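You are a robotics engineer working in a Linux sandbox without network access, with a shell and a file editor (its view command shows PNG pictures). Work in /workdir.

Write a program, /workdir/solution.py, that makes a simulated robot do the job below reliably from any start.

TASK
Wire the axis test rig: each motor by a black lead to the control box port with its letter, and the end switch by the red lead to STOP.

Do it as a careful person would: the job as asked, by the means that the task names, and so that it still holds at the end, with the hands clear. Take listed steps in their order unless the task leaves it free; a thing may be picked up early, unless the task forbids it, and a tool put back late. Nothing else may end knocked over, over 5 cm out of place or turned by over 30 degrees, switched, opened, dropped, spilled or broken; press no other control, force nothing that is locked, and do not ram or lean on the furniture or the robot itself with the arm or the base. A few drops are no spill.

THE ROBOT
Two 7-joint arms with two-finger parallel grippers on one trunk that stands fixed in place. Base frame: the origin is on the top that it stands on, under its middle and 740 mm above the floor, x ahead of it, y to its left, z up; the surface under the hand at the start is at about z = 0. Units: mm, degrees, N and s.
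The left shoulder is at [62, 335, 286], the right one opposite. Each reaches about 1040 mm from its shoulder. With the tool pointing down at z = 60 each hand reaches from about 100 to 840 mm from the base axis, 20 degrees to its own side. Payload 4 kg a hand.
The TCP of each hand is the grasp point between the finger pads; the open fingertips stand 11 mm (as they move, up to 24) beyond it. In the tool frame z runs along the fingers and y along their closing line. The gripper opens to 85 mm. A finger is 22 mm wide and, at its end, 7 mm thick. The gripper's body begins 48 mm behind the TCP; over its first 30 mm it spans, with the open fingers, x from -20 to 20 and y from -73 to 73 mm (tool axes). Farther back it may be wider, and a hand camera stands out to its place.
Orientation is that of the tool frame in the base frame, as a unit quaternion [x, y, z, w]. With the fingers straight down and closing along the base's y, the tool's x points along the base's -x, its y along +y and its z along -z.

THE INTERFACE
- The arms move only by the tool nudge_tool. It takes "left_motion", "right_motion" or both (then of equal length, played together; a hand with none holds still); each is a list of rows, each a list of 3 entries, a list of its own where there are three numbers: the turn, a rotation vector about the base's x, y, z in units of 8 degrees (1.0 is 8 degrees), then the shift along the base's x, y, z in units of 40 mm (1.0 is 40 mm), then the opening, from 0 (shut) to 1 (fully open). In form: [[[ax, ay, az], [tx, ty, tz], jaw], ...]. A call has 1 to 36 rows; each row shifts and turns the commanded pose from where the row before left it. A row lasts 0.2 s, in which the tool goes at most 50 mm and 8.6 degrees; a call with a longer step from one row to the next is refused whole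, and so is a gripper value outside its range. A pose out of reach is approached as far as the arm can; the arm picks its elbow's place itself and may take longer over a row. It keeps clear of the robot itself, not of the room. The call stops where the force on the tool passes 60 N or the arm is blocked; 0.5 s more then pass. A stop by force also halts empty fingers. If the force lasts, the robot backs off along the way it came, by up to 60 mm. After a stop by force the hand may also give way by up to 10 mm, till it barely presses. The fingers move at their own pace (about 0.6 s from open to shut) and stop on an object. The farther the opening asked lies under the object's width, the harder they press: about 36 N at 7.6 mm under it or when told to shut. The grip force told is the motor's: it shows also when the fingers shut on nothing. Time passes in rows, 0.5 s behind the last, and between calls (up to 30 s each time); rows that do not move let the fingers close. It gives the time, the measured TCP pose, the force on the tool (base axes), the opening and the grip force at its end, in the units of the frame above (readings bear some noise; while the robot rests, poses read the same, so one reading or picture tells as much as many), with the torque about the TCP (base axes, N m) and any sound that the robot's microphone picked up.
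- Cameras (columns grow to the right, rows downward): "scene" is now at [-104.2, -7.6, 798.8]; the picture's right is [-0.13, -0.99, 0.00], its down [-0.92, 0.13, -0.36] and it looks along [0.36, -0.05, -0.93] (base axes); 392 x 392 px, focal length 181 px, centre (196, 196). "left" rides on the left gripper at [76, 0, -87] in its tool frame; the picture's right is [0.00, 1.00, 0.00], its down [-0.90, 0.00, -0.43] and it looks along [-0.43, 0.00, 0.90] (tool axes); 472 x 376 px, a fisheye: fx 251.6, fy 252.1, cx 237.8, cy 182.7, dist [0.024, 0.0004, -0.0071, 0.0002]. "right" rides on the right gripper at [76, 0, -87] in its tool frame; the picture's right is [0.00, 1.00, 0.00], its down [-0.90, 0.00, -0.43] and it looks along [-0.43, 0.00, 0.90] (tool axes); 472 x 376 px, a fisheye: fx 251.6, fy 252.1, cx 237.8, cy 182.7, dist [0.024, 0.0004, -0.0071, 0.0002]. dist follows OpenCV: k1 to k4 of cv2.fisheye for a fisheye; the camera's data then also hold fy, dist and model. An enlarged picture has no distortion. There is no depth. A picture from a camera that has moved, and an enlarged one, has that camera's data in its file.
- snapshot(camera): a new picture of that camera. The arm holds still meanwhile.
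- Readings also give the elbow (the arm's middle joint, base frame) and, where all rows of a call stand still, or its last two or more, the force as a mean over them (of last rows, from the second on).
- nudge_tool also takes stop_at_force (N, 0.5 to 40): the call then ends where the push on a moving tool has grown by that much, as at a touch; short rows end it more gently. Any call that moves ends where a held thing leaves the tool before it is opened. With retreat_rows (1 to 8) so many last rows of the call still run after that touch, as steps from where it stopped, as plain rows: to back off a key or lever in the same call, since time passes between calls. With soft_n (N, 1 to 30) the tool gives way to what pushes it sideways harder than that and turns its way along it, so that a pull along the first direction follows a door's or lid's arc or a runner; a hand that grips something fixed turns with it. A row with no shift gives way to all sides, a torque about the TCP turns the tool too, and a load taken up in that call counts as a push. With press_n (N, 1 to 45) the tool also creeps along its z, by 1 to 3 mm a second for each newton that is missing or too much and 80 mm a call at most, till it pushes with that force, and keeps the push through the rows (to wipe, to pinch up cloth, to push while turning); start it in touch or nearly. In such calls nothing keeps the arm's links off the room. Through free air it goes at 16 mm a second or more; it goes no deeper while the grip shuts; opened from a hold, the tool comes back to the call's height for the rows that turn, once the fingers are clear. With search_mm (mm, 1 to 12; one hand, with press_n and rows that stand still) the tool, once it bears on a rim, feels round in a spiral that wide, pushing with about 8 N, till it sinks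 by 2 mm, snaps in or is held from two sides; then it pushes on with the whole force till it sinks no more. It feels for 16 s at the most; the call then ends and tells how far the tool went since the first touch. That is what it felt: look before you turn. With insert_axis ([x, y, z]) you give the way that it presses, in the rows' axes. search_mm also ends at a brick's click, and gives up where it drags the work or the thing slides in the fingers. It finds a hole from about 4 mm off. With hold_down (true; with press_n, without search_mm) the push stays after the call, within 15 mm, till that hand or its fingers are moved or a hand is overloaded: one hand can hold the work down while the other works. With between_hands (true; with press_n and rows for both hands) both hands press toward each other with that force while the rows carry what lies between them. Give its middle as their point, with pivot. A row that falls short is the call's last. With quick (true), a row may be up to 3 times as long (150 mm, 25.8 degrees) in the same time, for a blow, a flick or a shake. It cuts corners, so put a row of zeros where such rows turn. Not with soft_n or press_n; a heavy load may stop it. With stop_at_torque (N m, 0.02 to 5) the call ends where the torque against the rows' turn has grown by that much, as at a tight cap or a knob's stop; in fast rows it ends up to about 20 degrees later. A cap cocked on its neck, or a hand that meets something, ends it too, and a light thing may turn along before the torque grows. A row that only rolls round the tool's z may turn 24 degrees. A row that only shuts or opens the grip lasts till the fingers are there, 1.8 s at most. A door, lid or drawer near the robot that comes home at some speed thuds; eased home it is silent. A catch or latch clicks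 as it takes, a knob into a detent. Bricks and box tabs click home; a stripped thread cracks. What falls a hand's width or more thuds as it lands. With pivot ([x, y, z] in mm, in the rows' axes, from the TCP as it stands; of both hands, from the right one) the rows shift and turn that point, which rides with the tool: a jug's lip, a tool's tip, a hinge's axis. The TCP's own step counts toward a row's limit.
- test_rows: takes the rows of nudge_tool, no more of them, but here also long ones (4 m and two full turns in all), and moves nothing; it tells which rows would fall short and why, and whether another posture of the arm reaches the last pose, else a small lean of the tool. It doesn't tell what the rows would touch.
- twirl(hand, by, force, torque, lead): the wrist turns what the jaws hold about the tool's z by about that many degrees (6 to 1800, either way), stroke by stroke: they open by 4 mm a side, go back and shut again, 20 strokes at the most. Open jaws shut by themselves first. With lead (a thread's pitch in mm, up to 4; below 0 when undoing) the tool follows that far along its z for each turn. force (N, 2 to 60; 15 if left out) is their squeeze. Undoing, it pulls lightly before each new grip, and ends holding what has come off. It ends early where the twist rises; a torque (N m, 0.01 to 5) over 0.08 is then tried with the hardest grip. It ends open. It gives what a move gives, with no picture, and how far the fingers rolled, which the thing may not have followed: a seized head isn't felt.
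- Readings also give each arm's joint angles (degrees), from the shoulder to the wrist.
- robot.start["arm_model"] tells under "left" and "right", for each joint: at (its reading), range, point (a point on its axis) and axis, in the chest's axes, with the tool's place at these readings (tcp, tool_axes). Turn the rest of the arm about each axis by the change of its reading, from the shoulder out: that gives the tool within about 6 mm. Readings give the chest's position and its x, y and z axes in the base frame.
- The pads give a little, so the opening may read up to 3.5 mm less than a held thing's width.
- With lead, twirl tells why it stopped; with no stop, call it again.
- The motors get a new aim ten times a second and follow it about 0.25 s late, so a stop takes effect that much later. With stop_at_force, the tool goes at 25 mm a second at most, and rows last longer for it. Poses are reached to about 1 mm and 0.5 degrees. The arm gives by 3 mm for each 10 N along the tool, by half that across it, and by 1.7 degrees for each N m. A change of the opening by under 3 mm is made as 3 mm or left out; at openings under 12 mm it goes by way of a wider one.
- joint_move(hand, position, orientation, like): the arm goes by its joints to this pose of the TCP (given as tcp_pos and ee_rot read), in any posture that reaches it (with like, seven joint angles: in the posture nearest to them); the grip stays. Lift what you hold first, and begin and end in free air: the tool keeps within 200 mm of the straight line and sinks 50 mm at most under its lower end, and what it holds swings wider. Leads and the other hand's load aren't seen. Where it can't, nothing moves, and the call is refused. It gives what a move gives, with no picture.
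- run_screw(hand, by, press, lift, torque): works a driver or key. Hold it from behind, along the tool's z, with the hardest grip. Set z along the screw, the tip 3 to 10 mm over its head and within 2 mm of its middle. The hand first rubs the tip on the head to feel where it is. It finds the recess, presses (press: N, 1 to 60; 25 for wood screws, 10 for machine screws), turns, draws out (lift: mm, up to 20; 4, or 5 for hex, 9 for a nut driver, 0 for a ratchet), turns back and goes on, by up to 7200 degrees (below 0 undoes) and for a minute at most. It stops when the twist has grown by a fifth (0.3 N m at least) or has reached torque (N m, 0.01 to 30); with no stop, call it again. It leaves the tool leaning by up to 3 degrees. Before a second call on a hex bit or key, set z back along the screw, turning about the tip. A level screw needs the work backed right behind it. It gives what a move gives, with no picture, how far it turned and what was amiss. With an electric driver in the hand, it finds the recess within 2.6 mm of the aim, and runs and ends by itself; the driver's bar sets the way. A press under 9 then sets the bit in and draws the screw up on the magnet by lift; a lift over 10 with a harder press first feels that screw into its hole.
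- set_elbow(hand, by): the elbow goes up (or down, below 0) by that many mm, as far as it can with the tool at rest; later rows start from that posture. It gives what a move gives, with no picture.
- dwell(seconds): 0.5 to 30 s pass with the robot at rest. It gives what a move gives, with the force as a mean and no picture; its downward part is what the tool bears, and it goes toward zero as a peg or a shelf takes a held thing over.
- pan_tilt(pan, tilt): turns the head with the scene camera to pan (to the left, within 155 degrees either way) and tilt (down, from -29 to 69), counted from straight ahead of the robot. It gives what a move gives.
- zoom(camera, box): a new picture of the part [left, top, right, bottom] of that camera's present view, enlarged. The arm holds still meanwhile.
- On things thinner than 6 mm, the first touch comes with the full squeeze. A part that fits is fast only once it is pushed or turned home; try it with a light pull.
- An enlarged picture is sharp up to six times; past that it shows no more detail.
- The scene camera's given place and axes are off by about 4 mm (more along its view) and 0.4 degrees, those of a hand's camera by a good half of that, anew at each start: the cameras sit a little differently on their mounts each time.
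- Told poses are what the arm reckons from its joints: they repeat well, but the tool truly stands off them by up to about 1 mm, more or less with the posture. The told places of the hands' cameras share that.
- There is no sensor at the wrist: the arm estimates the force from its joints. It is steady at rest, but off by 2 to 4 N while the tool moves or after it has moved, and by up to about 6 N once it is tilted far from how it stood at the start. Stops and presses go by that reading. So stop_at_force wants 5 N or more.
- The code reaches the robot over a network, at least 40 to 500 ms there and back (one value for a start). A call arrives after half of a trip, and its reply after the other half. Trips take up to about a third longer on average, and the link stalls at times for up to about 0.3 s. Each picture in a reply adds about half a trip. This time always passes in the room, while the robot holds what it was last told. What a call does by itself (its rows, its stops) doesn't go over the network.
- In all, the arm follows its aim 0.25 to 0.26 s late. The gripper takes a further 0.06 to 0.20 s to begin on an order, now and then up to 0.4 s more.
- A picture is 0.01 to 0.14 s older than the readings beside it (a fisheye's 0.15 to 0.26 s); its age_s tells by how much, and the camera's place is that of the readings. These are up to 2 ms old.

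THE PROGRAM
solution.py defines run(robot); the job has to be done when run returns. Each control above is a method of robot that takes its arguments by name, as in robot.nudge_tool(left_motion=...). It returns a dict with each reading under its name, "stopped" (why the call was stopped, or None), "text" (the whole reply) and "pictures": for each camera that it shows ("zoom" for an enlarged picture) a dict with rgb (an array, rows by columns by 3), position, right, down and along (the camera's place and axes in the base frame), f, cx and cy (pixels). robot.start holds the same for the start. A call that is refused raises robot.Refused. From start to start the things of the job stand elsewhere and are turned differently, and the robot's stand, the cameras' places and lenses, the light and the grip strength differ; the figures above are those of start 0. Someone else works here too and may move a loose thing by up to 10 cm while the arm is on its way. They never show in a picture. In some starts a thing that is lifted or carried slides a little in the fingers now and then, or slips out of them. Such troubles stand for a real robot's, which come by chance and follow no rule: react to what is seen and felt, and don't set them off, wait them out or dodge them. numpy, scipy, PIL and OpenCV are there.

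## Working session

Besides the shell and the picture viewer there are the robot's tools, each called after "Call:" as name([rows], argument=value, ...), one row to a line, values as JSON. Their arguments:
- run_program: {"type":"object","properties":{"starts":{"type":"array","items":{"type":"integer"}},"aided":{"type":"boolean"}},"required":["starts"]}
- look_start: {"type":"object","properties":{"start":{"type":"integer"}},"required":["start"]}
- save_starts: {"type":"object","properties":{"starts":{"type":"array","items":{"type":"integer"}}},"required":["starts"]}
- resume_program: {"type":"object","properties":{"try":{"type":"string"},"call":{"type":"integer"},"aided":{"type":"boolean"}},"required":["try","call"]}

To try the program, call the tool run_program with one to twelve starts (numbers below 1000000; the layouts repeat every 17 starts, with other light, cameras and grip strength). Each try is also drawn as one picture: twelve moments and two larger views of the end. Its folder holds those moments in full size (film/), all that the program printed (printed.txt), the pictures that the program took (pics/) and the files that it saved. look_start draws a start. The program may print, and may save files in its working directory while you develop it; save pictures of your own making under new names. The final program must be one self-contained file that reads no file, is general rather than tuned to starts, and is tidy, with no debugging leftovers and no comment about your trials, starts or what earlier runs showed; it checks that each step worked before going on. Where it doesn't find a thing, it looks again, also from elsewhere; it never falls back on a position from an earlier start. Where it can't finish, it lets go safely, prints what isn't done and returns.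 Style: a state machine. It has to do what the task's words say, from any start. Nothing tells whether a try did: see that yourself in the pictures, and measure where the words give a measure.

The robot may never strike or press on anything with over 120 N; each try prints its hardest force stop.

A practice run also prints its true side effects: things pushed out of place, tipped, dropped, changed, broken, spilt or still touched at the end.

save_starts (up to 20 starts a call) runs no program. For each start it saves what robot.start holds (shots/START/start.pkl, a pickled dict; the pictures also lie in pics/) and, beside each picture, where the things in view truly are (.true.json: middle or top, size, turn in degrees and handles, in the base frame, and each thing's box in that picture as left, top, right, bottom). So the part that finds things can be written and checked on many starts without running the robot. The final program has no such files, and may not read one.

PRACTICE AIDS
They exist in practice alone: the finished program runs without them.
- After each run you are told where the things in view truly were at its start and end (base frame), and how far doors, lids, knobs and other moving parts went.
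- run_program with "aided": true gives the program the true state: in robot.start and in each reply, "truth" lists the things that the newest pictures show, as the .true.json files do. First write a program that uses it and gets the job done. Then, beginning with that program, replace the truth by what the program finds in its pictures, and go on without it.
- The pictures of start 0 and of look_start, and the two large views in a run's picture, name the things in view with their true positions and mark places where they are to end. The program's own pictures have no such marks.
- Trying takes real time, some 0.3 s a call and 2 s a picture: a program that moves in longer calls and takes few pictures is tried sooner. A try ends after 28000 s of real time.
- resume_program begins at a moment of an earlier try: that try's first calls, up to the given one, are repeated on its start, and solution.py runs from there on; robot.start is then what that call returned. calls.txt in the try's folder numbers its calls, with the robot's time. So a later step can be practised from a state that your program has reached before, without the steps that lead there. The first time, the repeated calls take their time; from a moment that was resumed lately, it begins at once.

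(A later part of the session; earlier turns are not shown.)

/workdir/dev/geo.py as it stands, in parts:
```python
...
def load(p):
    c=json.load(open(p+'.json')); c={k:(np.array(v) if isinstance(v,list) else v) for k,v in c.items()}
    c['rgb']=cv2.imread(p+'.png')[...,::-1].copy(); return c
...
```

```bash
cd /workdir; cat src/30_motion.py src/40_camera.py
```

```text
# ---------------------------------------------------------------- moving

TRAVEL_HEIGHT = 210
ROOM_X = (-190, 720)  # no link goes farther back or ahead than this
OPENING = 85.0


class Setback(Exception):
    """A step did not work; the state machine decides how to go on."""


class Mover:
    """Plans and makes the arms' motions, and keeps the latest readings."""

    def __init__(self, robot):
        self.robot, self.now = robot, robot.start
        chest = np.array(self.now["chest position"])
        self.arms = {h: Arm(self.now["arm_model"][h], chest) for h in HANDS}
        self.aim = {h: self.tool(h) for h in HANDS}
        self.jaw = {h: 1.0 for h in HANDS}
        self.post = [(step(middle), np.array(half)) for middle, half in POST]
        self.things = []

    def tool(self, hand):
        T = step(self.now[hand + "_tcp_pos"])
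        T[:3, :3] = Rotation.from_quat(self.now[hand + "_ee_rot"]).as_matrix()
        return T

    def joints(self, hand):
        return np.radians([self.now[hand + "_joint angles"]])

    def width(self, hand):
        return self.now[hand + "_gripper_width"]

    def force(self, hand):
        return np.array(self.now[hand + "_force"])

    def balls(self, hand):
        return self.arms[hand].balls(self.joints(hand))

    # -- judging

    def clearance(self, hand, q, other):
        """The least gap of each posture to the table, the room, the things and the robot."""
        arm = self.arms[hand]
        balls = arm.balls(q)
        links = len(ARM_BALLS)
        floor = np.r_[np.full(links, 90), np.full(len(HAND_BALLS), -10)]
        gap = np.minimum.reduce([balls[..., 2] - floor, balls[..., 0] - ROOM_X[0], ROOM_X[1] - balls[..., 0]]
                                + [box_distance(T, half, balls) for T, half in self.post + self.things])
        own = np.concatenate([np.tile(arm.column, (len(q), 1, 1)), balls[:, :2]], 1)
        for part, against, radii in ((slice(links, None), own, 48), (slice(None), other, RADII),
                                     (slice(None), self.arms[OTHER[hand]].column[None], 48)):
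            apart = norm(balls[:, part, None] - against[:, None], axis=-1) - radii
            gap[:, part] = np.minimum(gap[:, part], apart.min(-1))
        return (gap - RADII).min(1)

    def ease(self, hand, q, miss, other):
        """From 0 to 1 for postures that will do, the more the freer; below 0 for the others."""
        arm = self.arms[hand]
        worst = np.minimum(self.clearance(hand, q, other) / 40, (arm.slack(q) - 2) / 20)
        return np.where(miss < 5, np.minimum(worst, 1), -1)

    def trace(self, hand, q, paths, other=None):
        """Follows one path from each posture. Gives the last postures and the paths' ease."""
        other = self.balls(OTHER[hand]) if other is None else other
        other = np.broadcast_to(other, (len(q),) + other.shape[1:])
        q, ease = q.copy(), np.ones(len(q))
        for k in range(paths.shape[1]):
            live = np.flatnonzero(ease > 0)
            if len(live):
                q[live], miss = self.arms[hand].solve(q[live], paths[live, k], 4)
                ease[live] = np.minimum(ease[live], self.ease(hand, q[live], miss, other[live]))
        return q, ease

    def postures(self, hand, paths, other=None):
        """For each path the best posture to begin it in, the posture at its end, and its worth."""
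        arm = self.arms[hand]
        count = len(paths)
        seeds = np.concatenate([arm.seeds(paths[:, 0]), np.tile(self.joints(hand), (count, 1, 1))], 1)
        which = np.repeat(np.arange(count), seeds.shape[1])
        begin, _ = arm.solve(seeds.reshape(-1, 7), paths[which, 0], 22)
        end, ease = self.trace(hand, begin, paths[which], None if other is None else other[which])
        way = np.abs(begin - self.joints(hand)).max(1)
        odd = sum(np.abs(q[:, [0, 2]]).sum(1) + np.abs(q[:, 1] - 0.7) for q in (begin, end))
        worth = np.where(ease > 0, 2 + ease - 0.05 * way - 0.04 * odd, -1).reshape(count, -1)
        best = worth.argmax(1) + seeds.shape[1] * np.arange(count)
        return begin[best], end[best], worth.max(1)

    def rows(self, hand, path, speed=46):
        rows, last = [], self.aim[hand]
        for T in path:
            turn, shift = turn_between(last, T), T[:3, 3] - last[:3, 3]
            n = int(max(1, np.ceil(norm(shift) / speed), np.ceil(norm(turn) / 8.4)))
            rows += [[(turn / n / 8).tolist(), (shift / n / 40).tolist(), self.jaw[hand]]] * n
            last = T
        return rows

    def in_reach(self, hand, path):
        """Asks the robot whether the arm, as it stands, can follow the path."""
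        keep = np.unique(np.linspace(len(path) - 1, 0, min(len(path), 36)).round().astype(int))
        path = np.concatenate([[self.aim[hand]], path[keep]])
        rows = [[(turn_between(A, B) / 8).tolist(), ((B - A)[:3, 3] / 40).tolist(), self.jaw[hand]]
                for A, B in zip(path, path[1:])]
        return "fall short" not in self.robot.test_rows(**{hand + "_motion": rows})["text"]

    # -- acting

    def send(self, hand, rows, **options):
        self.now = self.robot.nudge_tool(**{hand + "_motion": rows}, **options)
        aim = self.aim[hand].copy()
        for turn, shift, _ in rows:
            aim[:3, :3] = step(turn=8 * np.array(turn))[:3, :3] @ aim[:3, :3]
            aim[:3, 3] += 40 * np.array(shift)
        tool = self.tool(hand)
        short = norm((aim - tool)[:3, 3]) > 4 or norm(turn_between(aim, tool)) > 2
        self.aim[hand] = aim if short and not self.now["stopped"] and "press_n" not in options else tool
        return not self.now["stopped"] and not short

    def follow(self, hand, path, speed=46):
        """Moves through the poses; raises a Setback if the arm doesn't arrive."""
        rows = self.rows(hand, path, speed)
        for k in range(0, len(rows), 36):
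            arrived = self.send(hand, rows[k:k + 36])
            if self.now["stopped"]:
                break
        if not arrived:
            raise Setback(f"the {hand} arm did not arrive ({self.now['stopped'] or 'out of reach'})")

    def settle(self, hand, goal):
        """Takes out what is left of the way to a pose."""
        for _ in range(2):
            tool = self.tool(hand)
            if norm((goal - tool)[:3, 3]) > 0.5 or norm(turn_between(tool, goal)) > 0.7:
                self.follow(hand, [goal])

    def feel(self, hand, goal, force):
        """Moves gently to a pose; tells whether it got there without a touch."""
        return self.send(hand, self.rows(hand, [goal], speed=5)[:36], stop_at_force=force)

    def set_jaw(self, hand, width):
        self.jaw[hand] = float(min(width / OPENING, 1))
        self.send(hand, [[[0, 0, 0], [0, 0, 0], self.jaw[hand]]])

    def raised(self, T):
        return moved(T, UP * max(0, TRAVEL_HEIGHT - T[2, 3]))

    def reach(self, hand, goal, posture):
        """Brings an empty hand to a pose, over the things on the table, in about that posture."""
        start = self.aim[hand]
        near = norm((goal - start)[:3, 3]) < 130 and norm(turn_between(start, goal)) < 100
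        corners = [start, goal] if near else [start, self.raised(start), self.raised(goal), goal]
        for long_way in (False, True):
            path = route(corners, long_way)
            end, ease = self.trace(hand, self.joints(hand), path[None])
            if ease[0] > 0.1 and np.abs(end - posture).max() < 0.7 and self.in_reach(hand, path):
                return self.follow(hand, path)
        if start[2, 3] < TRAVEL_HEIGHT - 5:
            self.back_off(hand)
        arm = self.arms[hand]
        for top in (self.raised(goal), goal @ step((0, 0, goal[2, 3] - TRAVEL_HEIGHT)), goal):
            q, ease = self.trace(hand, posture[None], blend(goal, top, 4)[None])
            if ease[0] > 0 and top[2, 3] >= goal[2, 3]:
                break
        try:
            self.now = self.robot.joint_move(
                hand=hand, position=top[:3, 3].tolist(), like=np.degrees(q[0]).tolist(),
                orientation=Rotation.from_matrix(top[:3, :3]).as_quat().tolist())
        except self.robot.Refused as why:
            raise Setback(f"no way for the {hand} arm: {why}")
        self.aim[hand] = self.tool(hand)
        if norm((goal - self.aim[hand])[:3, 3]) > 3:
            self.follow(hand, [goal])

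    def back_off(self, hand):
        """Raises a hand to the height for travel, by the freest way."""
        start = self.aim[hand]
        rise = TRAVEL_HEIGHT - start[2, 3]
        ways = [UP, -start[:3, 2]] + [UP + 0.5 * heading(a) for a in range(0, 360, 60)]
        paths = np.array([blend(start, moved(start, w / w[2] * rise), 4) for w in ways if w[2] > 0.3])
        _, ease = self.trace(hand, np.repeat(self.joints(hand), len(paths), 0), paths)
        self.follow(hand, paths[np.argmax(np.minimum(ease, 0.2))])

    def go_to_one(self, hand, paths, bonus=0):
        """Brings an empty hand to the beginning of the best path that it can follow; gives its number."""
        begin, _, worth = self.postures(hand, paths)
        worth = np.where(worth > 0, worth + bonus, -np.inf)
        for k in np.argsort(-worth)[:min(4, np.isfinite(worth).sum())]:
            try:
                self.reach(hand, paths[k, 0], begin[k])
            except Setback as why:
                print(why)
                continue
            if paths.shape[1] == 1 or self.in_reach(hand, paths[k, 1:]):
                return k
        raise Setback(f"the {hand} arm has no posture for this")

    def park(self, hand):
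        """Takes a hand aside, out of the other's way and out of the head's view."""
        side = SIDE[hand]
        tool = self.aim[hand]
        if side * tool[1, 3] < 470 or tool[2, 3] < 300:
            spots = [pose((380, side * 500, 340), -UP, heading(a)) for a in range(0, 360, 45)]
            self.go_to_one(hand, np.array(spots)[:, None])


def route(corners, long_way=False):
    """A path through poses, in steps that the arm takes in one row each; turns may go the long way."""
    parts = []
    for A, B in zip(corners, corners[1:]):
        turn = norm(turn_between(A, B))
        around = long_way and turn > 60
        count = max(norm((B - A)[:3, 3]) / 45, (380 - turn if around else turn) / 8)
        if count > 0.02:
            parts.append(blend(A, B, int(np.ceil(count)), around))
    return np.concatenate(parts) if parts else corners[-1][None]


# ---------------------------------------------------------------- pictures

CAMERA_IN_TOOL = pose((76, 0, -87), (-0.43, 0, 0.903), (0, 1, 0))


class Picture:
    """An undistorted picture with its camera's pose as told (x right, y down, z along)."""

    def __init__(self, camera, data, fixes):
        self.camera, self.fixes = camera, fixes
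        self.rgb = data["rgb"].astype(np.float32)
        self.told = pose(data["position"], data["along"], data["right"])
        self.f, self.middle = data["f"], np.array([data["cx"], data["cy"]]) - 0.5
        self.fingers = []

    @property
    def pose(self):
        return self.told @ self.fixes[self.camera]

    @property
    def eye(self):
        return self.pose[:3, 3]

    def project(self, points, T=None):
        T = self.pose if T is None else T
        local = (np.asarray(points, float) - T[:3, 3]) @ T[:3, :3]
        return self.f * local[..., :2] / np.maximum(local[..., 2:], 1) + self.middle

    def ray(self, pixel):
        return unit(self.pose[:3, :3] @ np.r_[(np.asarray(pixel) - self.middle) / self.f, 1])

    def sees(self, points, margin=2):
        """Which points are within the frame and not behind a finger."""
        uv = self.project(points)
        seen = ((uv >= margin) & (uv < np.array(self.rgb.shape[1::-1]) - 1 - margin)).all(-1)
        for T, half in self.fingers:
            seen &= ~hidden_by(T, half, self.eye, points)
        return seen

    def sample(self, points, image=None):
        """The picture's values at a grid of points."""
        uv = self.project(points).astype(np.float32)
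        return cv2.remap(self.rgb if image is None else image, uv, None, cv2.INTER_LINEAR,
                         borderMode=cv2.BORDER_REPLICATE)


def hidden_by(T, half, eye, points):
    """Which points lie behind a box, seen from the eye."""
    origin = (eye - T[:3, 3]) @ T[:3, :3]
    ray = (np.asarray(points) - eye) @ T[:3, :3]
    ray = np.where(np.abs(ray) < 1e-9, 1e-9, ray)
    a, b = (-half - origin) / ray, (half - origin) / ray
    enter, leave = np.minimum(a, b).max(-1), np.maximum(a, b).min(-1)
    return (enter < leave) & (enter < 1) & (leave > 0)


def finger_reach(width):
    """How far the fingertips stand beyond the TCP at this opening."""
    return 23.6 - 12.6 * (max(width, 0) / OPENING) ** 2.6


def finger_boxes(tool, width):
    """Boxes round the fingers and the links behind them."""
    tip = finger_reach(width)
    return [(tool @ step((0, side * (width / 2 + y), tip - z)), np.array(half))
            for side in (-1, 1)
            for y, z, half in ((3.5, 19, (11, 3.5, 19)), (9, 24, (8, 6, 17)), (14, 62, (20, 17, 24)))]


def grid(T, half_x, half_y, pitch):
    """Points on the x-y plane of pose T: columns along x, rows along y."""
    x, y = np.meshgrid(np.arange(-half_x, half_x + pitch / 2, pitch), np.arange(-half_y, half_y + pitch / 2, pitch))
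    return apply(T, np.stack([x, y, 0 * x], -1))


class Eyes:
    """Takes enlarged pictures, and holds what has been learnt about the cameras' mounts."""

    def __init__(self, robot, mover):
        self.robot, self.mover = robot, mover
        self.lenses = dict(robot.start["pictures"])
        self.fixes = {camera: np.eye(4) for camera in self.lenses}

    def pixels(self, camera, points):
        """Where points are in a camera's plain picture."""
        lens = self.lenses[camera]
        if camera == "scene":
            T = pose(lens["position"], lens["along"], lens["right"])
        else:
            T = self.mover.tool(camera) @ CAMERA_IN_TOOL
        local = apply(inv(T @ self.fixes[camera]), points)
        off = np.maximum(norm(local[:, :2], axis=1), 1e-6)
        angle = np.arctan2(off, local[:, 2])
        if lens.get("model") == "fisheye":
            radius = angle * np.polyval([*lens["dist"][::-1], 1], angle ** 2)
        else:
            radius = np.tan(np.minimum(angle, 1.4))
        return lens["f"] * (radius / off)[:, None] * local[:, :2] + [lens["cx"], lens["cy"]]

    def take(self, camera, middle, radius):
        """An enlarged picture of what is within that radius of a point."""
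        size = np.array(self.lenses[camera]["rgb"].shape[1::-1])
        uv = self.pixels(camera, np.array([middle + radius * heading(a) for a in range(0, 360, 30)]))
        half = np.clip(np.ptp(uv, axis=0).max() / 2, size.max() / 12, size.min() / 2)
        centre = np.clip((uv.min(0) + uv.max(0)) / 2, half, size - half)
        box = np.clip(np.r_[centre - half, centre + half], 0, np.r_[size, size])
        reply = self.robot.zoom(camera=camera, box=box.tolist())
        picture = Picture(camera, reply["pictures"]["zoom"], self.fixes)
        for hand in HANDS:
            picture.fingers += finger_boxes(self.mover.tool(hand), self.mover.width(hand))
        return picture


def view_pose(target, distance, yaw, lean, aside=0):
    """A tool pose whose camera has the target in clear view.

    With lean 0 the fingers point down; with more, they swing away under the camera."""
    T = pose((0, 0, 0), -UP, heading(yaw)) @ step(turn=(aside, 0, 0)) @ step(turn=(0, lean, 0))
    return moved(T, target - apply(T, CAMERA_IN_TOOL[:3, 3] + distance * unit((-0.25, 0, 1))))
```

```bash
cd /workdir; cat dev/hook.py dev/collect1.py dev/mont.py dev/geo.py dev/lib1.py; ls runs; ls runs/011_start0 runs/011_start0/pics
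```

```text
# ======== development hook (not part of the final program)
import pickle as _pickle, time as _time, traceback as _tb
class _Rec:
    def __init__(s, robot):
        s._r=robot; s.Refused=robot.Refused; s.start=robot.start; s.log=[]; s.n=0; s.truth=robot.start.get('truth')
    def __getattr__(s, name):
        def call(**k):
            s.n+=1; t0=_time.process_time()
            try: r=getattr(s._r,name)(**k)
            except s.Refused as e:
                s.log.append((name,k,str(e))); print(f'  #{s.n} {name} REFUSED {e}'); raise
            s.log.append((name,k,r)); s.truth=r.get('truth',s.truth)
            h='left' if 'left_motion' in k or k.get('hand')=='left' else 'right'
            if name=='test_rows': print(f'  #{s.n} test {h} {r["text"][:170]}')
            elif 'time' in r:
                ex=[l[:150] for l in r['text'].split('\n') if not l.startswith(('left_','right_','chest','head','time')) and 'allow a turn' not in l]
                o={a:b for a,b in k.items() if a in('press_n','search_mm','stop_at_force')}
                print(f"  #{s.n} {name[:5]} {h[0]} {o or ''} t{r['time']} p{r[h+'_tcp_pos']} F{r[h+'_force']} w{r[h+'_gripper_width']} q{[round(x) for x in r[h+'_joint angles']]} {ex or ''}")
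            else: print(f"  #{s.n} {name} {k.get('camera')}")
            return r
        return call
_run=run
def run(robot):
    np.set_printoptions(precision=1,suppress=True,linewidth=200)
    rec=_Rec(robot); t0=_time.process_time()
    try: _run(rec)
    except Exception: print(_tb.format_exc())
    finally:
        _pickle.dump((robot.start,rec.log),open('log.pkl','wb'))
        print('cpu',round(_time.process_time()-t0,1),'calls',rec.n)
def run(robot):
    m=Mover(robot); e=Eyes(robot,m)
    T=robot.start['truth']
    rig=[t for t in T if t['name']=='axis test rig'][0]
    R=step((*rig['centre'][:2],35),(0,0,rig['yaw'])); m.things=[(R,np.array([150,95,35]))]
    for h in HANDS: m.park(h)
    for x in (30,430):
        for y in (-330,30,390): e.take('scene',np.array([x,y,0.]),220)
    c=R[:3,3]+UP*22
    e.take('scene',c,170)
    for h in HANDS:
        for yaw,lean in ((90,25),(180,-15),(270,25),(340,5)):
            opts=[(dy,dl,a,d) for dy in (0,-25,25) for dl in (0,-15,15) for a in (0,-15,15) for d in (230,280)]
            P=np.array([view_pose(c,d,yaw+dy,lean+dl,a) for dy,dl,a,d in opts])
            t0=_time.process_time()
            try: k=m.go_to_one(h,P[:,None],np.array([-abs(dy)/100-abs(dl)/50-abs(a)/60-(d-230)/200 for dy,dl,a,d in opts]))
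            except Setback as w: print(w); continue
            print(h,yaw,opts[k],_time.process_time()-t0)
            e.take(h,c,165)
        pl=[t for t in T if 'plug' in t['name'] and (t['centre'][1]>50)==(h=='left')]
        for t in pl[:3:2]:
            p=np.array(t['centre'])
            opts=[(y,l,a) for y in range(0,360,45) for l in (0,-20,20,35) for a in (0,-20,20)]
            for j in range(2):
                P=np.array([view_pose(p,190,*o) for o in opts])
                bonus=-np.array([abs(o[1])+abs(o[2]) for o in opts])/100
                if j: bonus=bonus+np.minimum(np.degrees(np.arccos(np.clip(unit((P@CAMERA_IN_TOOL)[:,:3,3]-p)@last,-1,1))),30)/20
                try: k=m.go_to_one(h,P[:,None],bonus)
                except Setback as w: print(w); continue
                last=unit(e.take(h,p,45).eye-p)
        m.park(h)
import sys, cv2, numpy as np
out=sys.argv[1]; cols=int(sys.argv[2]); sc=float(sys.argv[3]); fs=sys.argv[4:]
ims=[cv2.imread(f) for f in fs]
ims=[cv2.resize(i,None,fx=sc,fy=sc,interpolation=cv2.INTER_CUBIC if sc>=1 else cv2.INTER_AREA) for i in ims]
H=max(i.shape[0] for i in ims); W=max(i.shape[1] for i in ims)
R=(len(ims)+cols-1)//cols
M=np.zeros((R*H,cols*W,3),np.uint8)
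for k,(i,f) in enumerate(zip(ims,fs)):
    cv2.putText(i,f.split('/')[-1][:-4],(3,14),0,0.5,(0,255,255),1)
    M[k//cols*H:k//cols*H+i.shape[0],k%cols*W:k%cols*W+i.shape[1]]=i
cv2.imwrite(out,M)
import json, numpy as np, cv2
def load(p):
    c=json.load(open(p+'.json')); c={k:(np.array(v) if isinstance(v,list) else v) for k,v in c.items()}
    c['rgb']=cv2.imread(p+'.png')[...,::-1].copy(); return c
def ray(c,uv):
    uv=np.atleast_2d(uv).astype(float)
    x=(uv[:,0]-c['cx'])/c['f']; y=(uv[:,1]-c['cy'])/c.get('fy',c['f'])
    if c.get('model')=='fisheye':
        td=np.hypot(x,y); t=td.copy(); k=c['dist']
        for _ in range(8): t=td/(1+k[0]*t**2+k[1]*t**4+k[2]*t**6+k[3]*t**8)
        s=np.sin(t)/np.maximum(td,1e-9); d=np.stack([x*s,y*s,np.cos(t)],1)
    else:
        d=np.stack([x,y,np.ones_like(x)],1); d/=np.linalg.norm(d,axis=1)[:,None]
    return d@np.stack([c['right'],c['down'],c['along']])
def onz(c,uv,z):
    d=ray(c,uv); return c['position']+d*((z-c['position'][2])/d[:,2])[:,None]
def tri(cs,uvs):
    A=np.zeros((3,3)); b=np.zeros(3)
    for c,uv in zip(cs,uvs):
        d=ray(c,uv)[0]; M=np.eye(3)-np.outer(d,d); A+=M; b+=M@c['position']
    return np.linalg.solve(A,b)
import numpy as np, cv2, pickle, time
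from scipy.spatial.transform import Rotation as Rot
np.set_printoptions(precision=2,suppress=True,linewidth=200)
Z=np.array([0,0,1.])
def unit(v):
    v=np.asarray(v,float); return v/np.linalg.norm(v)
def frame(z,x):
    z=unit(z); x=unit(np.asarray(x,float)-z*np.dot(x,z)); return Rot.from_matrix(np.stack([x,np.cross(z,x),z],1))
def down(yaw=0,pitch=0):
    return Rot.from_euler('z',yaw,degrees=True)*Rot.from_euler('y',pitch,degrees=True)*Rot.from_quat([0,1,0,0])
def project(c,P):
    P=np.atleast_2d(P)-c['position']
    x,y,z=P@c['right'],P@c['down'],P@c['along']
    if c.get('model')=='fisheye':
        r=np.hypot(x,y); t=np.arctan2(r,z); k=c['dist']
        td=t*(1+k[0]*t**2+k[1]*t**4+k[2]*t**6+k[3]*t**8)
        s=td/np.maximum(r,1e-9)
        return np.stack([c['cx']+c['f']*x*s,c['cy']+c['fy']*y*s],1)
    return np.stack([c['cx']+c['f']*x/z,c['cy']+c.get('fy',c['f'])*y/z],1)
CAM=np.array([76,0,-87.]); CAMR=Rot.from_matrix(np.array([[0,1,0],[-.903,0,-.43],[-.43,0,.903]]).T)
class R:
    def __init__(s,robot):
        if 'left_tcp_pos' not in robot.start: robot.start=robot.dwell(seconds=0.5)
        s.robot=robot; s.r=robot.start; s.cmd={h:s.pose(h) for h in ('left','right')}; s.jaw={h:min(1,s.r[h+'_gripper_width']/85) if s.r[h+'_gripper_force']<5 else 0 for h in('left','right')}
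    def pose(s,h): return np.array(s.r[h+'_tcp_pos'],float), Rot.from_quat(s.r[h+'_ee_rot'])
    def rows(s,h,p1,R1=None,jaw=None,step=45,ang=8):
        p0,R0=s.cmd[h]
        R1=R0 if R1 is None else R1
        if jaw is not None: s.jaw[h]=jaw
        rv=(R1*R0.inv()).as_rotvec(degrees=True); d=np.array(p1,float)-p0
        n=int(max(1,np.ceil(np.linalg.norm(d)/step),np.ceil(np.linalg.norm(rv)/ang)))
        return [[list(rv/n/8),list(d/n/40),s.jaw[h]] for _ in range(n)]
    def show(s,h,tag=''):
        r=s.r
        extra=[l for l in r['text'].split('\n') if not l.startswith(('left_','right_','chest','head','time')) and 'allow a turn' not in l]
        print(tag,h,'t',r['time'],'p',r[h+'_tcp_pos'],'F',r[h+'_force'],'T',r[h+'_torque'],'w',r[h+'_gripper_width'],r[h+'_gripper_force'],'q',np.round(r[h+'_joint angles']),r['stopped'],extra)
    def nudge(s,h,rows,**k):
        s.r=s.robot.nudge_tool(**{h+'_motion':rows},**k); s.show(h)
        p,Q=s.cmd[h]
        for a,t,_ in rows: p=p+40*np.array(t); Q=Rot.from_rotvec(8*np.array(a),degrees=True)*Q
        s.cmd[h]=s.pose(h) if s.r['stopped'] or 'press_n' in k else (p,Q)
        return s.r
    def go(s,h,p,R1=None,jaw=None,step=45,ang=8,**k):
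        rows=s.rows(h,p,R1,jaw,step,ang)
        for i in range(0,len(rows),36): s.nudge(h,rows[i:i+36],**k)
        return s.r
    def by(s,h,d,**k): return s.go(h,s.cmd[h][0]+d,**k)
    def grip(s,h,jaw):
        s.jaw[h]=jaw; return s.nudge(h,[[[0,0,0],[0,0,0],jaw]]*2)
    def jm(s,h,p,R1,**k):
        s.r=s.robot.joint_move(hand=h,position=list(map(float,p)),orientation=list(map(float,R1.as_quat())),**k); s.show(h,'jm'); s.cmd[h]=(np.array(p,float),R1)
    def camto(s,h,eye,target,dn,jm=True):
        a=unit(np.array(target,float)-eye); d=unit(dn-a*np.dot(dn,a)); C=Rot.from_matrix(np.stack([np.cross(d,a),d,a],1))
        Rt=C*CAMR.inv(); p=np.array(eye)-Rt.apply(CAM)
        (s.jm if jm else s.go)(h,p,Rt)
    def cam(s,h):
        if h=='scene': return s.scene
        p,Rt=s.pose(h); M=(Rt*CAMR).as_matrix()
        return dict(position=p+Rt.apply(CAM),right=M[:,0],down=M[:,1],along=M[:,2],f=251.6,fy=252.1,cx=237.8,cy=182.7,model='fisheye',dist=[.024,.0004,-.0071,.0002])
    def zoom(s,h,P,half):
        u,v=project(s.cam(h),P)[0]; W,H=(392,392) if h=='scene' else (472,376)
        u=np.clip(u,half,W-half); v=np.clip(v,half,H-half)
        z=s.robot.zoom(camera=h,box=[u-half,v-half,u+half,v+half]); s.truth=z.get('truth'); return z['pictures']['zoom']
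    def snap(s,h):
        z=s.robot.snapshot(camera=h); s.truth=z.get('truth')
        if h=='scene': s.scene=z['pictures'][h]
        return z['pictures'][h]
002_start1
003_start7
004_start7
005_start16
006_start16
007_start16
008_start16
009_start16
010_start16
011_start0
011_start1
011_start13
011_start4
runs/011_start0:
calls.txt
film
film.png
log.pkl
pics
printed.txt
solution.py

runs/011_start0/pics:
000_left.json
000_left.png
000_right.json
000_right.png
000_scene.json
000_scene.png
005_zoom.json
005_zoom.png
006_zoom.json
006_zoom.png
007_zoom.json
007_zoom.png
008_zoom.json
008_zoom.png
009_zoom.json
009_zoom.png
010_zoom.json
010_zoom.png
011_zoom.json
011_zoom.png
015_zoom.json
015_zoom.png
019_zoom.json
019_zoom.png
022_zoom.json
022_zoom.png
026_zoom.json
026_zoom.png
031_zoom.json
031_zoom.png
034_zoom.json
034_zoom.png
041_zoom.json
041_zoom.png
045_zoom.json
045_zoom.png
049_zoom.json
049_zoom.png
052_zoom.json
052_zoom.png
057_zoom.json
057_zoom.png
060_zoom.json
060_zoom.png
065_zoom.json
065_zoom.png
070_zoom.json
070_zoom.png
```

```bash
cd /workdir; python dev/mont.py dev/a.png 4 0.9 runs/011_start4/pics/*_zoom.png; ls runs/011_start4/pics/*_zoom.png | wc -l; python -c "
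import cv2;print(cv2.imread('dev/a.png').shape)"
```

```text
21
(2550, 1700, 3)
```

View /workdir/dev/a.png

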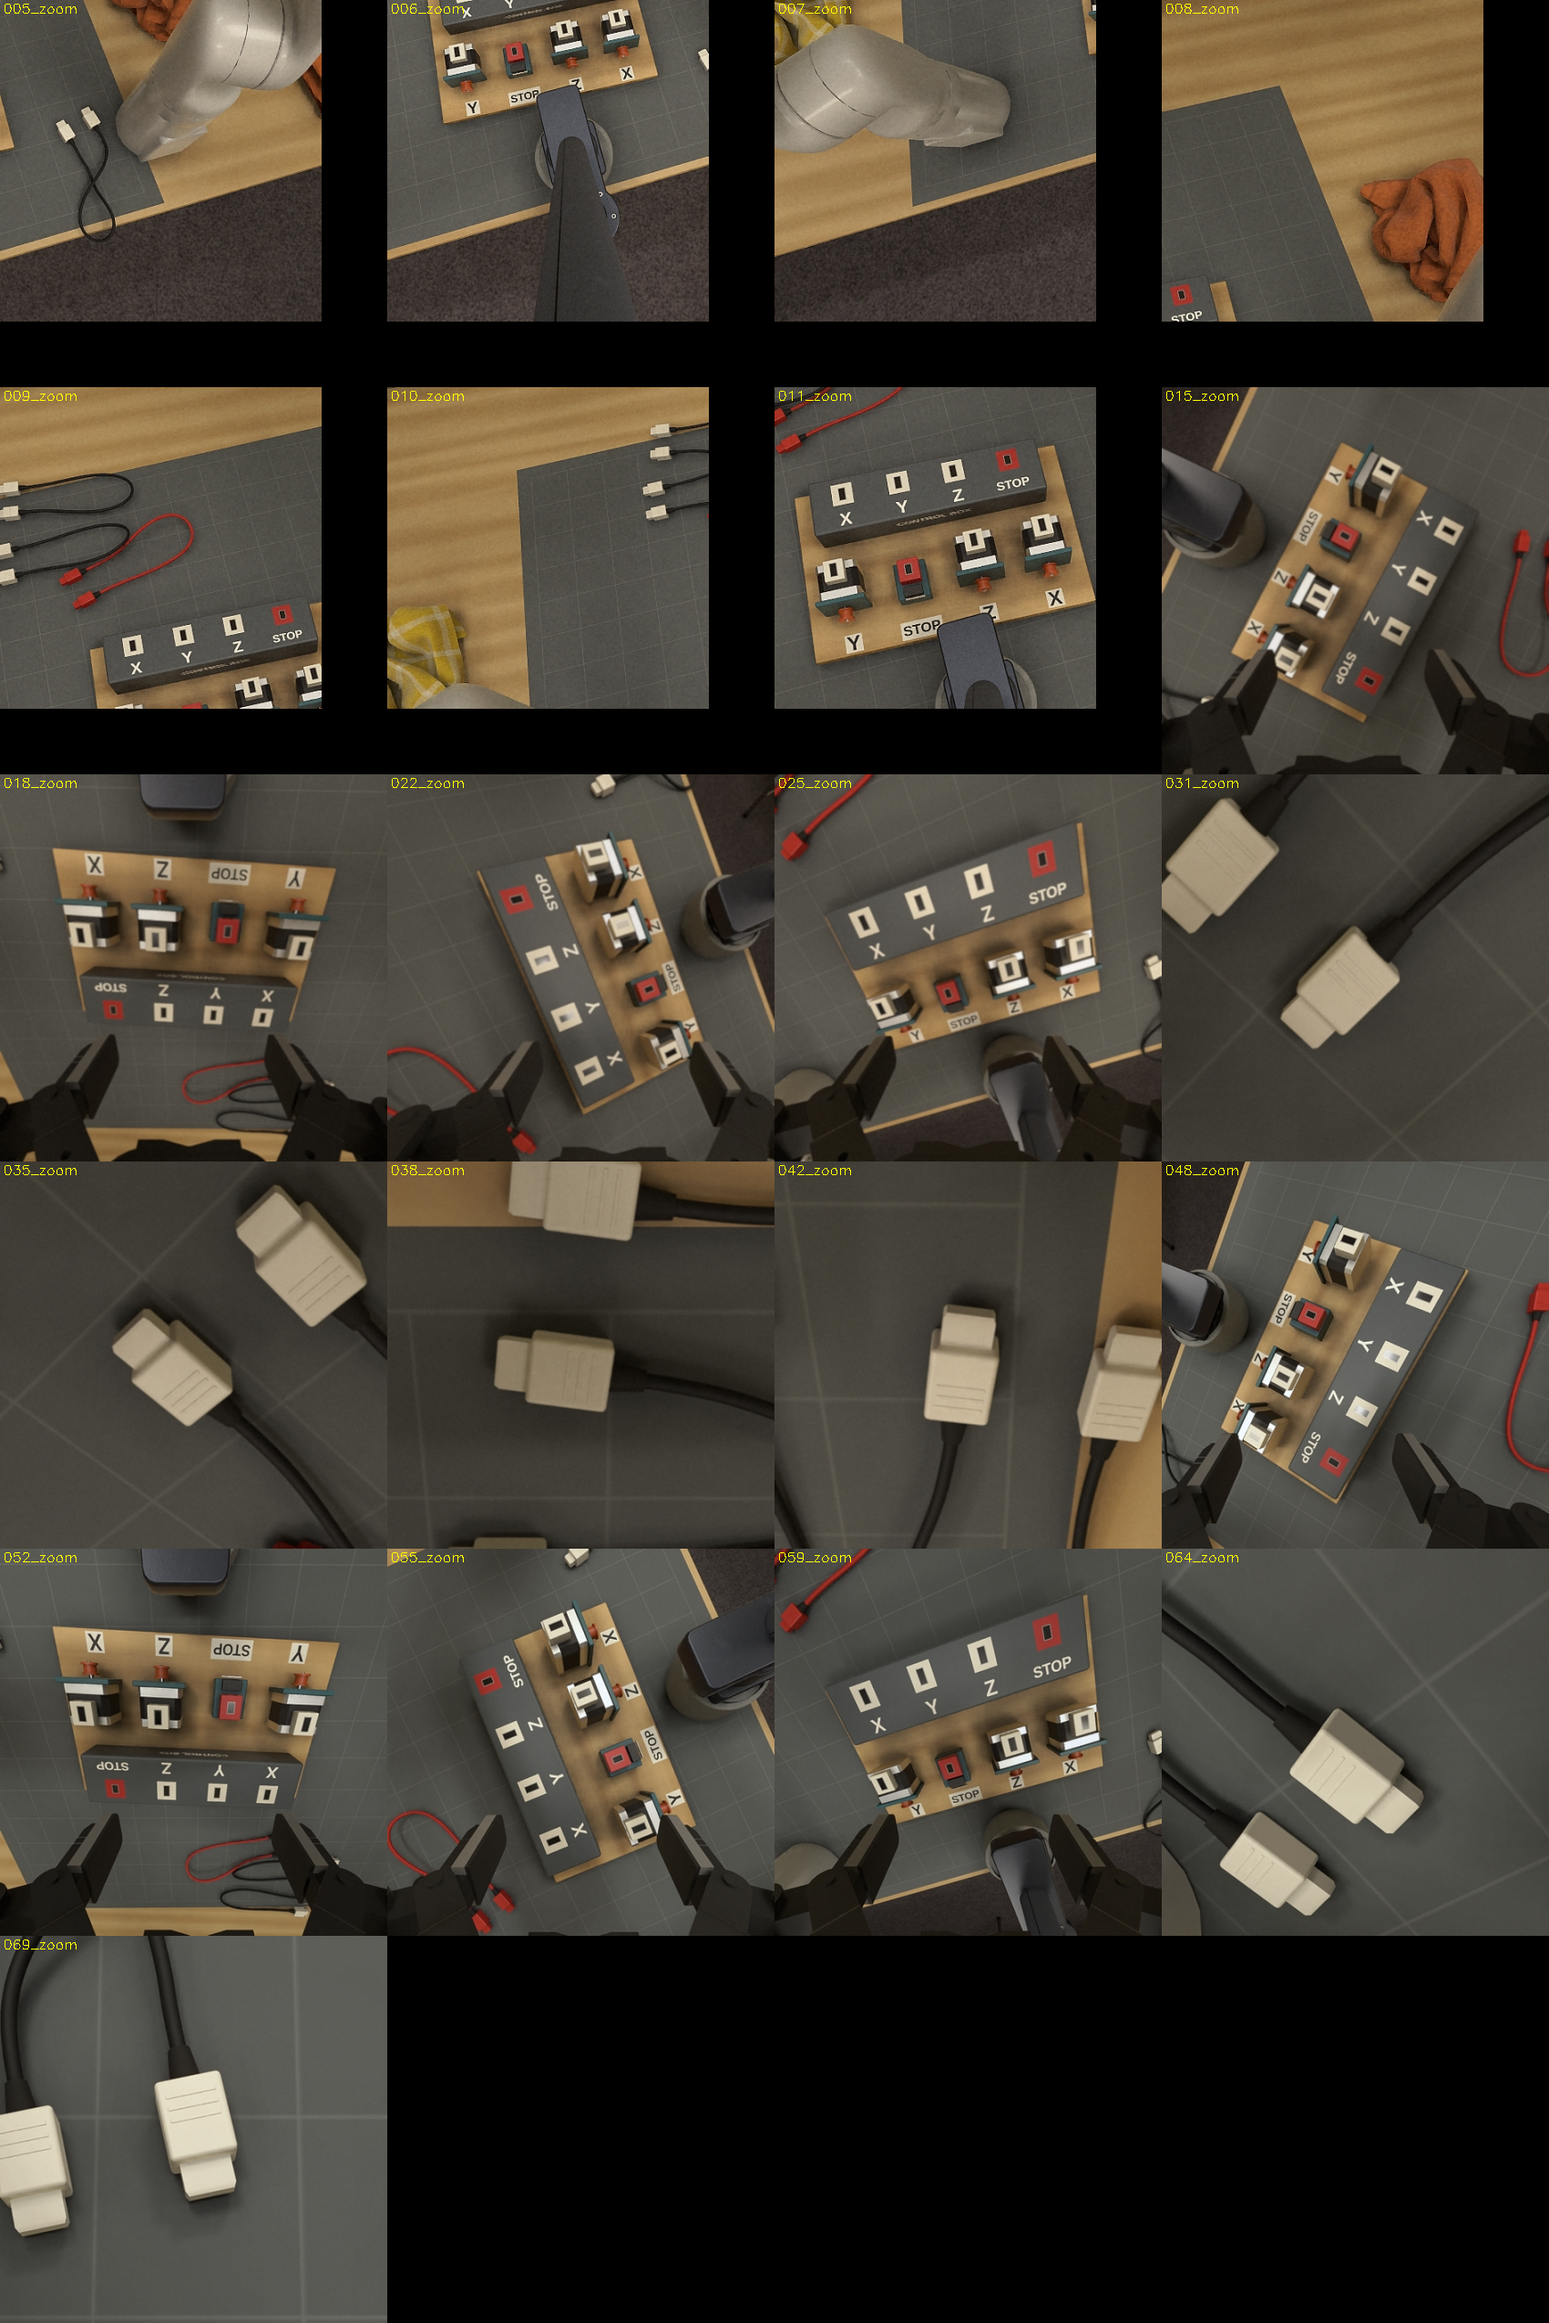

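```bash
cd /workdir; python dev/mont.py dev/a.png 6 0.62 runs/011_start0/pics/*_zoom.png runs/011_start1/pics/*_zoom.png; python - <<'E'
import pickle
s,log=pickle.load(open('runs/011_start0/log.pkl','rb'))
for t in s['truth']: print({k:v for k,v in t.items() if k not in('box',)})
print(s.keys())
E
```

```text
{'name': 'black motor lead', 'centre': [63.0, -110.0, 11.0], 'corners': [[81.0, -51.0, 7.0], [51.0, -49.0, 25.0], [37.0, -186.0, 6.0], [77.0, -191.0, 6.0]], 'top_z': 29.0}
{'name': 'motor plug', 'centre': [75.0, -208.0, 6.0], 'size': [11.0, 16.0, 37.0], 'yaw': -15.0, 'tilt': 90, 'foot_top_z': [0.0, 11.0]}
{'name': 'motor plug', 'centre': [35.0, -203.0, 6.0], 'size': [11.0, 16.0, 37.0], 'yaw': 79.0, 'tilt': 90, 'foot_top_z': [0.0, 11.0]}
{'name': 'black motor lead', 'centre': [5.0, -199.0, 14.0], 'corners': [[41.0, -143.0, 14.0], [22.0, -139.0, 33.0], [-42.0, -263.0, 6.0], [-5.0, -279.0, 6.0]], 'top_z': 37.0}
{'name': 'motor plug', 'centre': [-49.0, -279.0, 6.0], 'size': [11.0, 16.0, 37.0], 'yaw': -73.0, 'tilt': 90, 'foot_top_z': [0.0, 11.0]}
{'name': 'black motor lead', 'centre': [419.0, 231.0, 6.0], 'corners': [[482.0, 241.0, 8.0], [462.0, 273.0, 2.0], [339.0, 217.0, 6.0], [357.0, 181.0, 5.0]], 'top_z': 11.0}
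{'name': 'motor plug', 'centre': [342.0, 173.0, 6.0], 'size': [11.0, 16.0, 37.0], 'yaw': 161.0, 'tilt': 90, 'foot_top_z': [0.0, 11.0]}
{'name': 'motor plug', 'centre': [323.0, 209.0, 6.0], 'size': [11.0, 16.0, 37.0], 'yaw': 161.0, 'tilt': 90, 'foot_top_z': [0.0, 11.0]}
{'name': 'red switch lead', 'centre': [178.0, -171.0, 13.0], 'corners': [[212.0, -185.0, 22.0], [180.0, -133.0, 6.0], [132.0, -164.0, 6.0], [196.0, -202.0, 30.0]], 'top_z': 35.0}
{'name': 'switch plug', 'centre': [164.0, -193.0, 6.0], 'size': [11.0, 13.0, 37.0], 'yaw': 71.0, 'tilt': 89, 'foot_top_z': [0.0, 12.0]}
{'name': 'switch plug', 'centre': [126.0, -181.0, 6.0], 'size': [11.0, 13.0, 37.0], 'yaw': 27.0, 'tilt': 90, 'foot_top_z': [0.0, 11.0]}
{'name': 'axis test rig', 'centre': [354.0, -158.0, 34.0], 'size': [300.0, 190.0, 68.0], 'yaw': 101.0, 'tilt': 0, 'foot_top_z': [0.0, 68.0]}
{'name': 'yellow towel', 'centre': [253.0, -606.0, 19.0], 'corners': [[392.0, -663.0, 15.0], [376.0, -507.0, 4.0], [158.0, -563.0, 27.0], [150.0, -661.0, 19.0]], 'top_z': 61.0, 'own_corners': [[196.0, -553.0, 1.0], [156.0, -627.0, 1.0], [375.0, -639.0, 1.0], [322.0, -476.0, 1.0]], 'lies_open': 0.27}
dict_keys(['stopped', 'text', 'time', 'left_tcp_pos', 'left_ee_rot', 'left_force', 'left_torque', 'left_gripper_width', 'left_gripper_force', 'left_joint angles', 'left_elbow', 'right_tcp_pos', 'right_ee_rot', 'right_force', 'right_torque', 'right_gripper_width', 'right_gripper_force', 'right_joint angles', 'right_elbow', 'chest position', 'chest axes', 'head pan, tilt', 'truth', 'pictures', 'arm_model'])
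```

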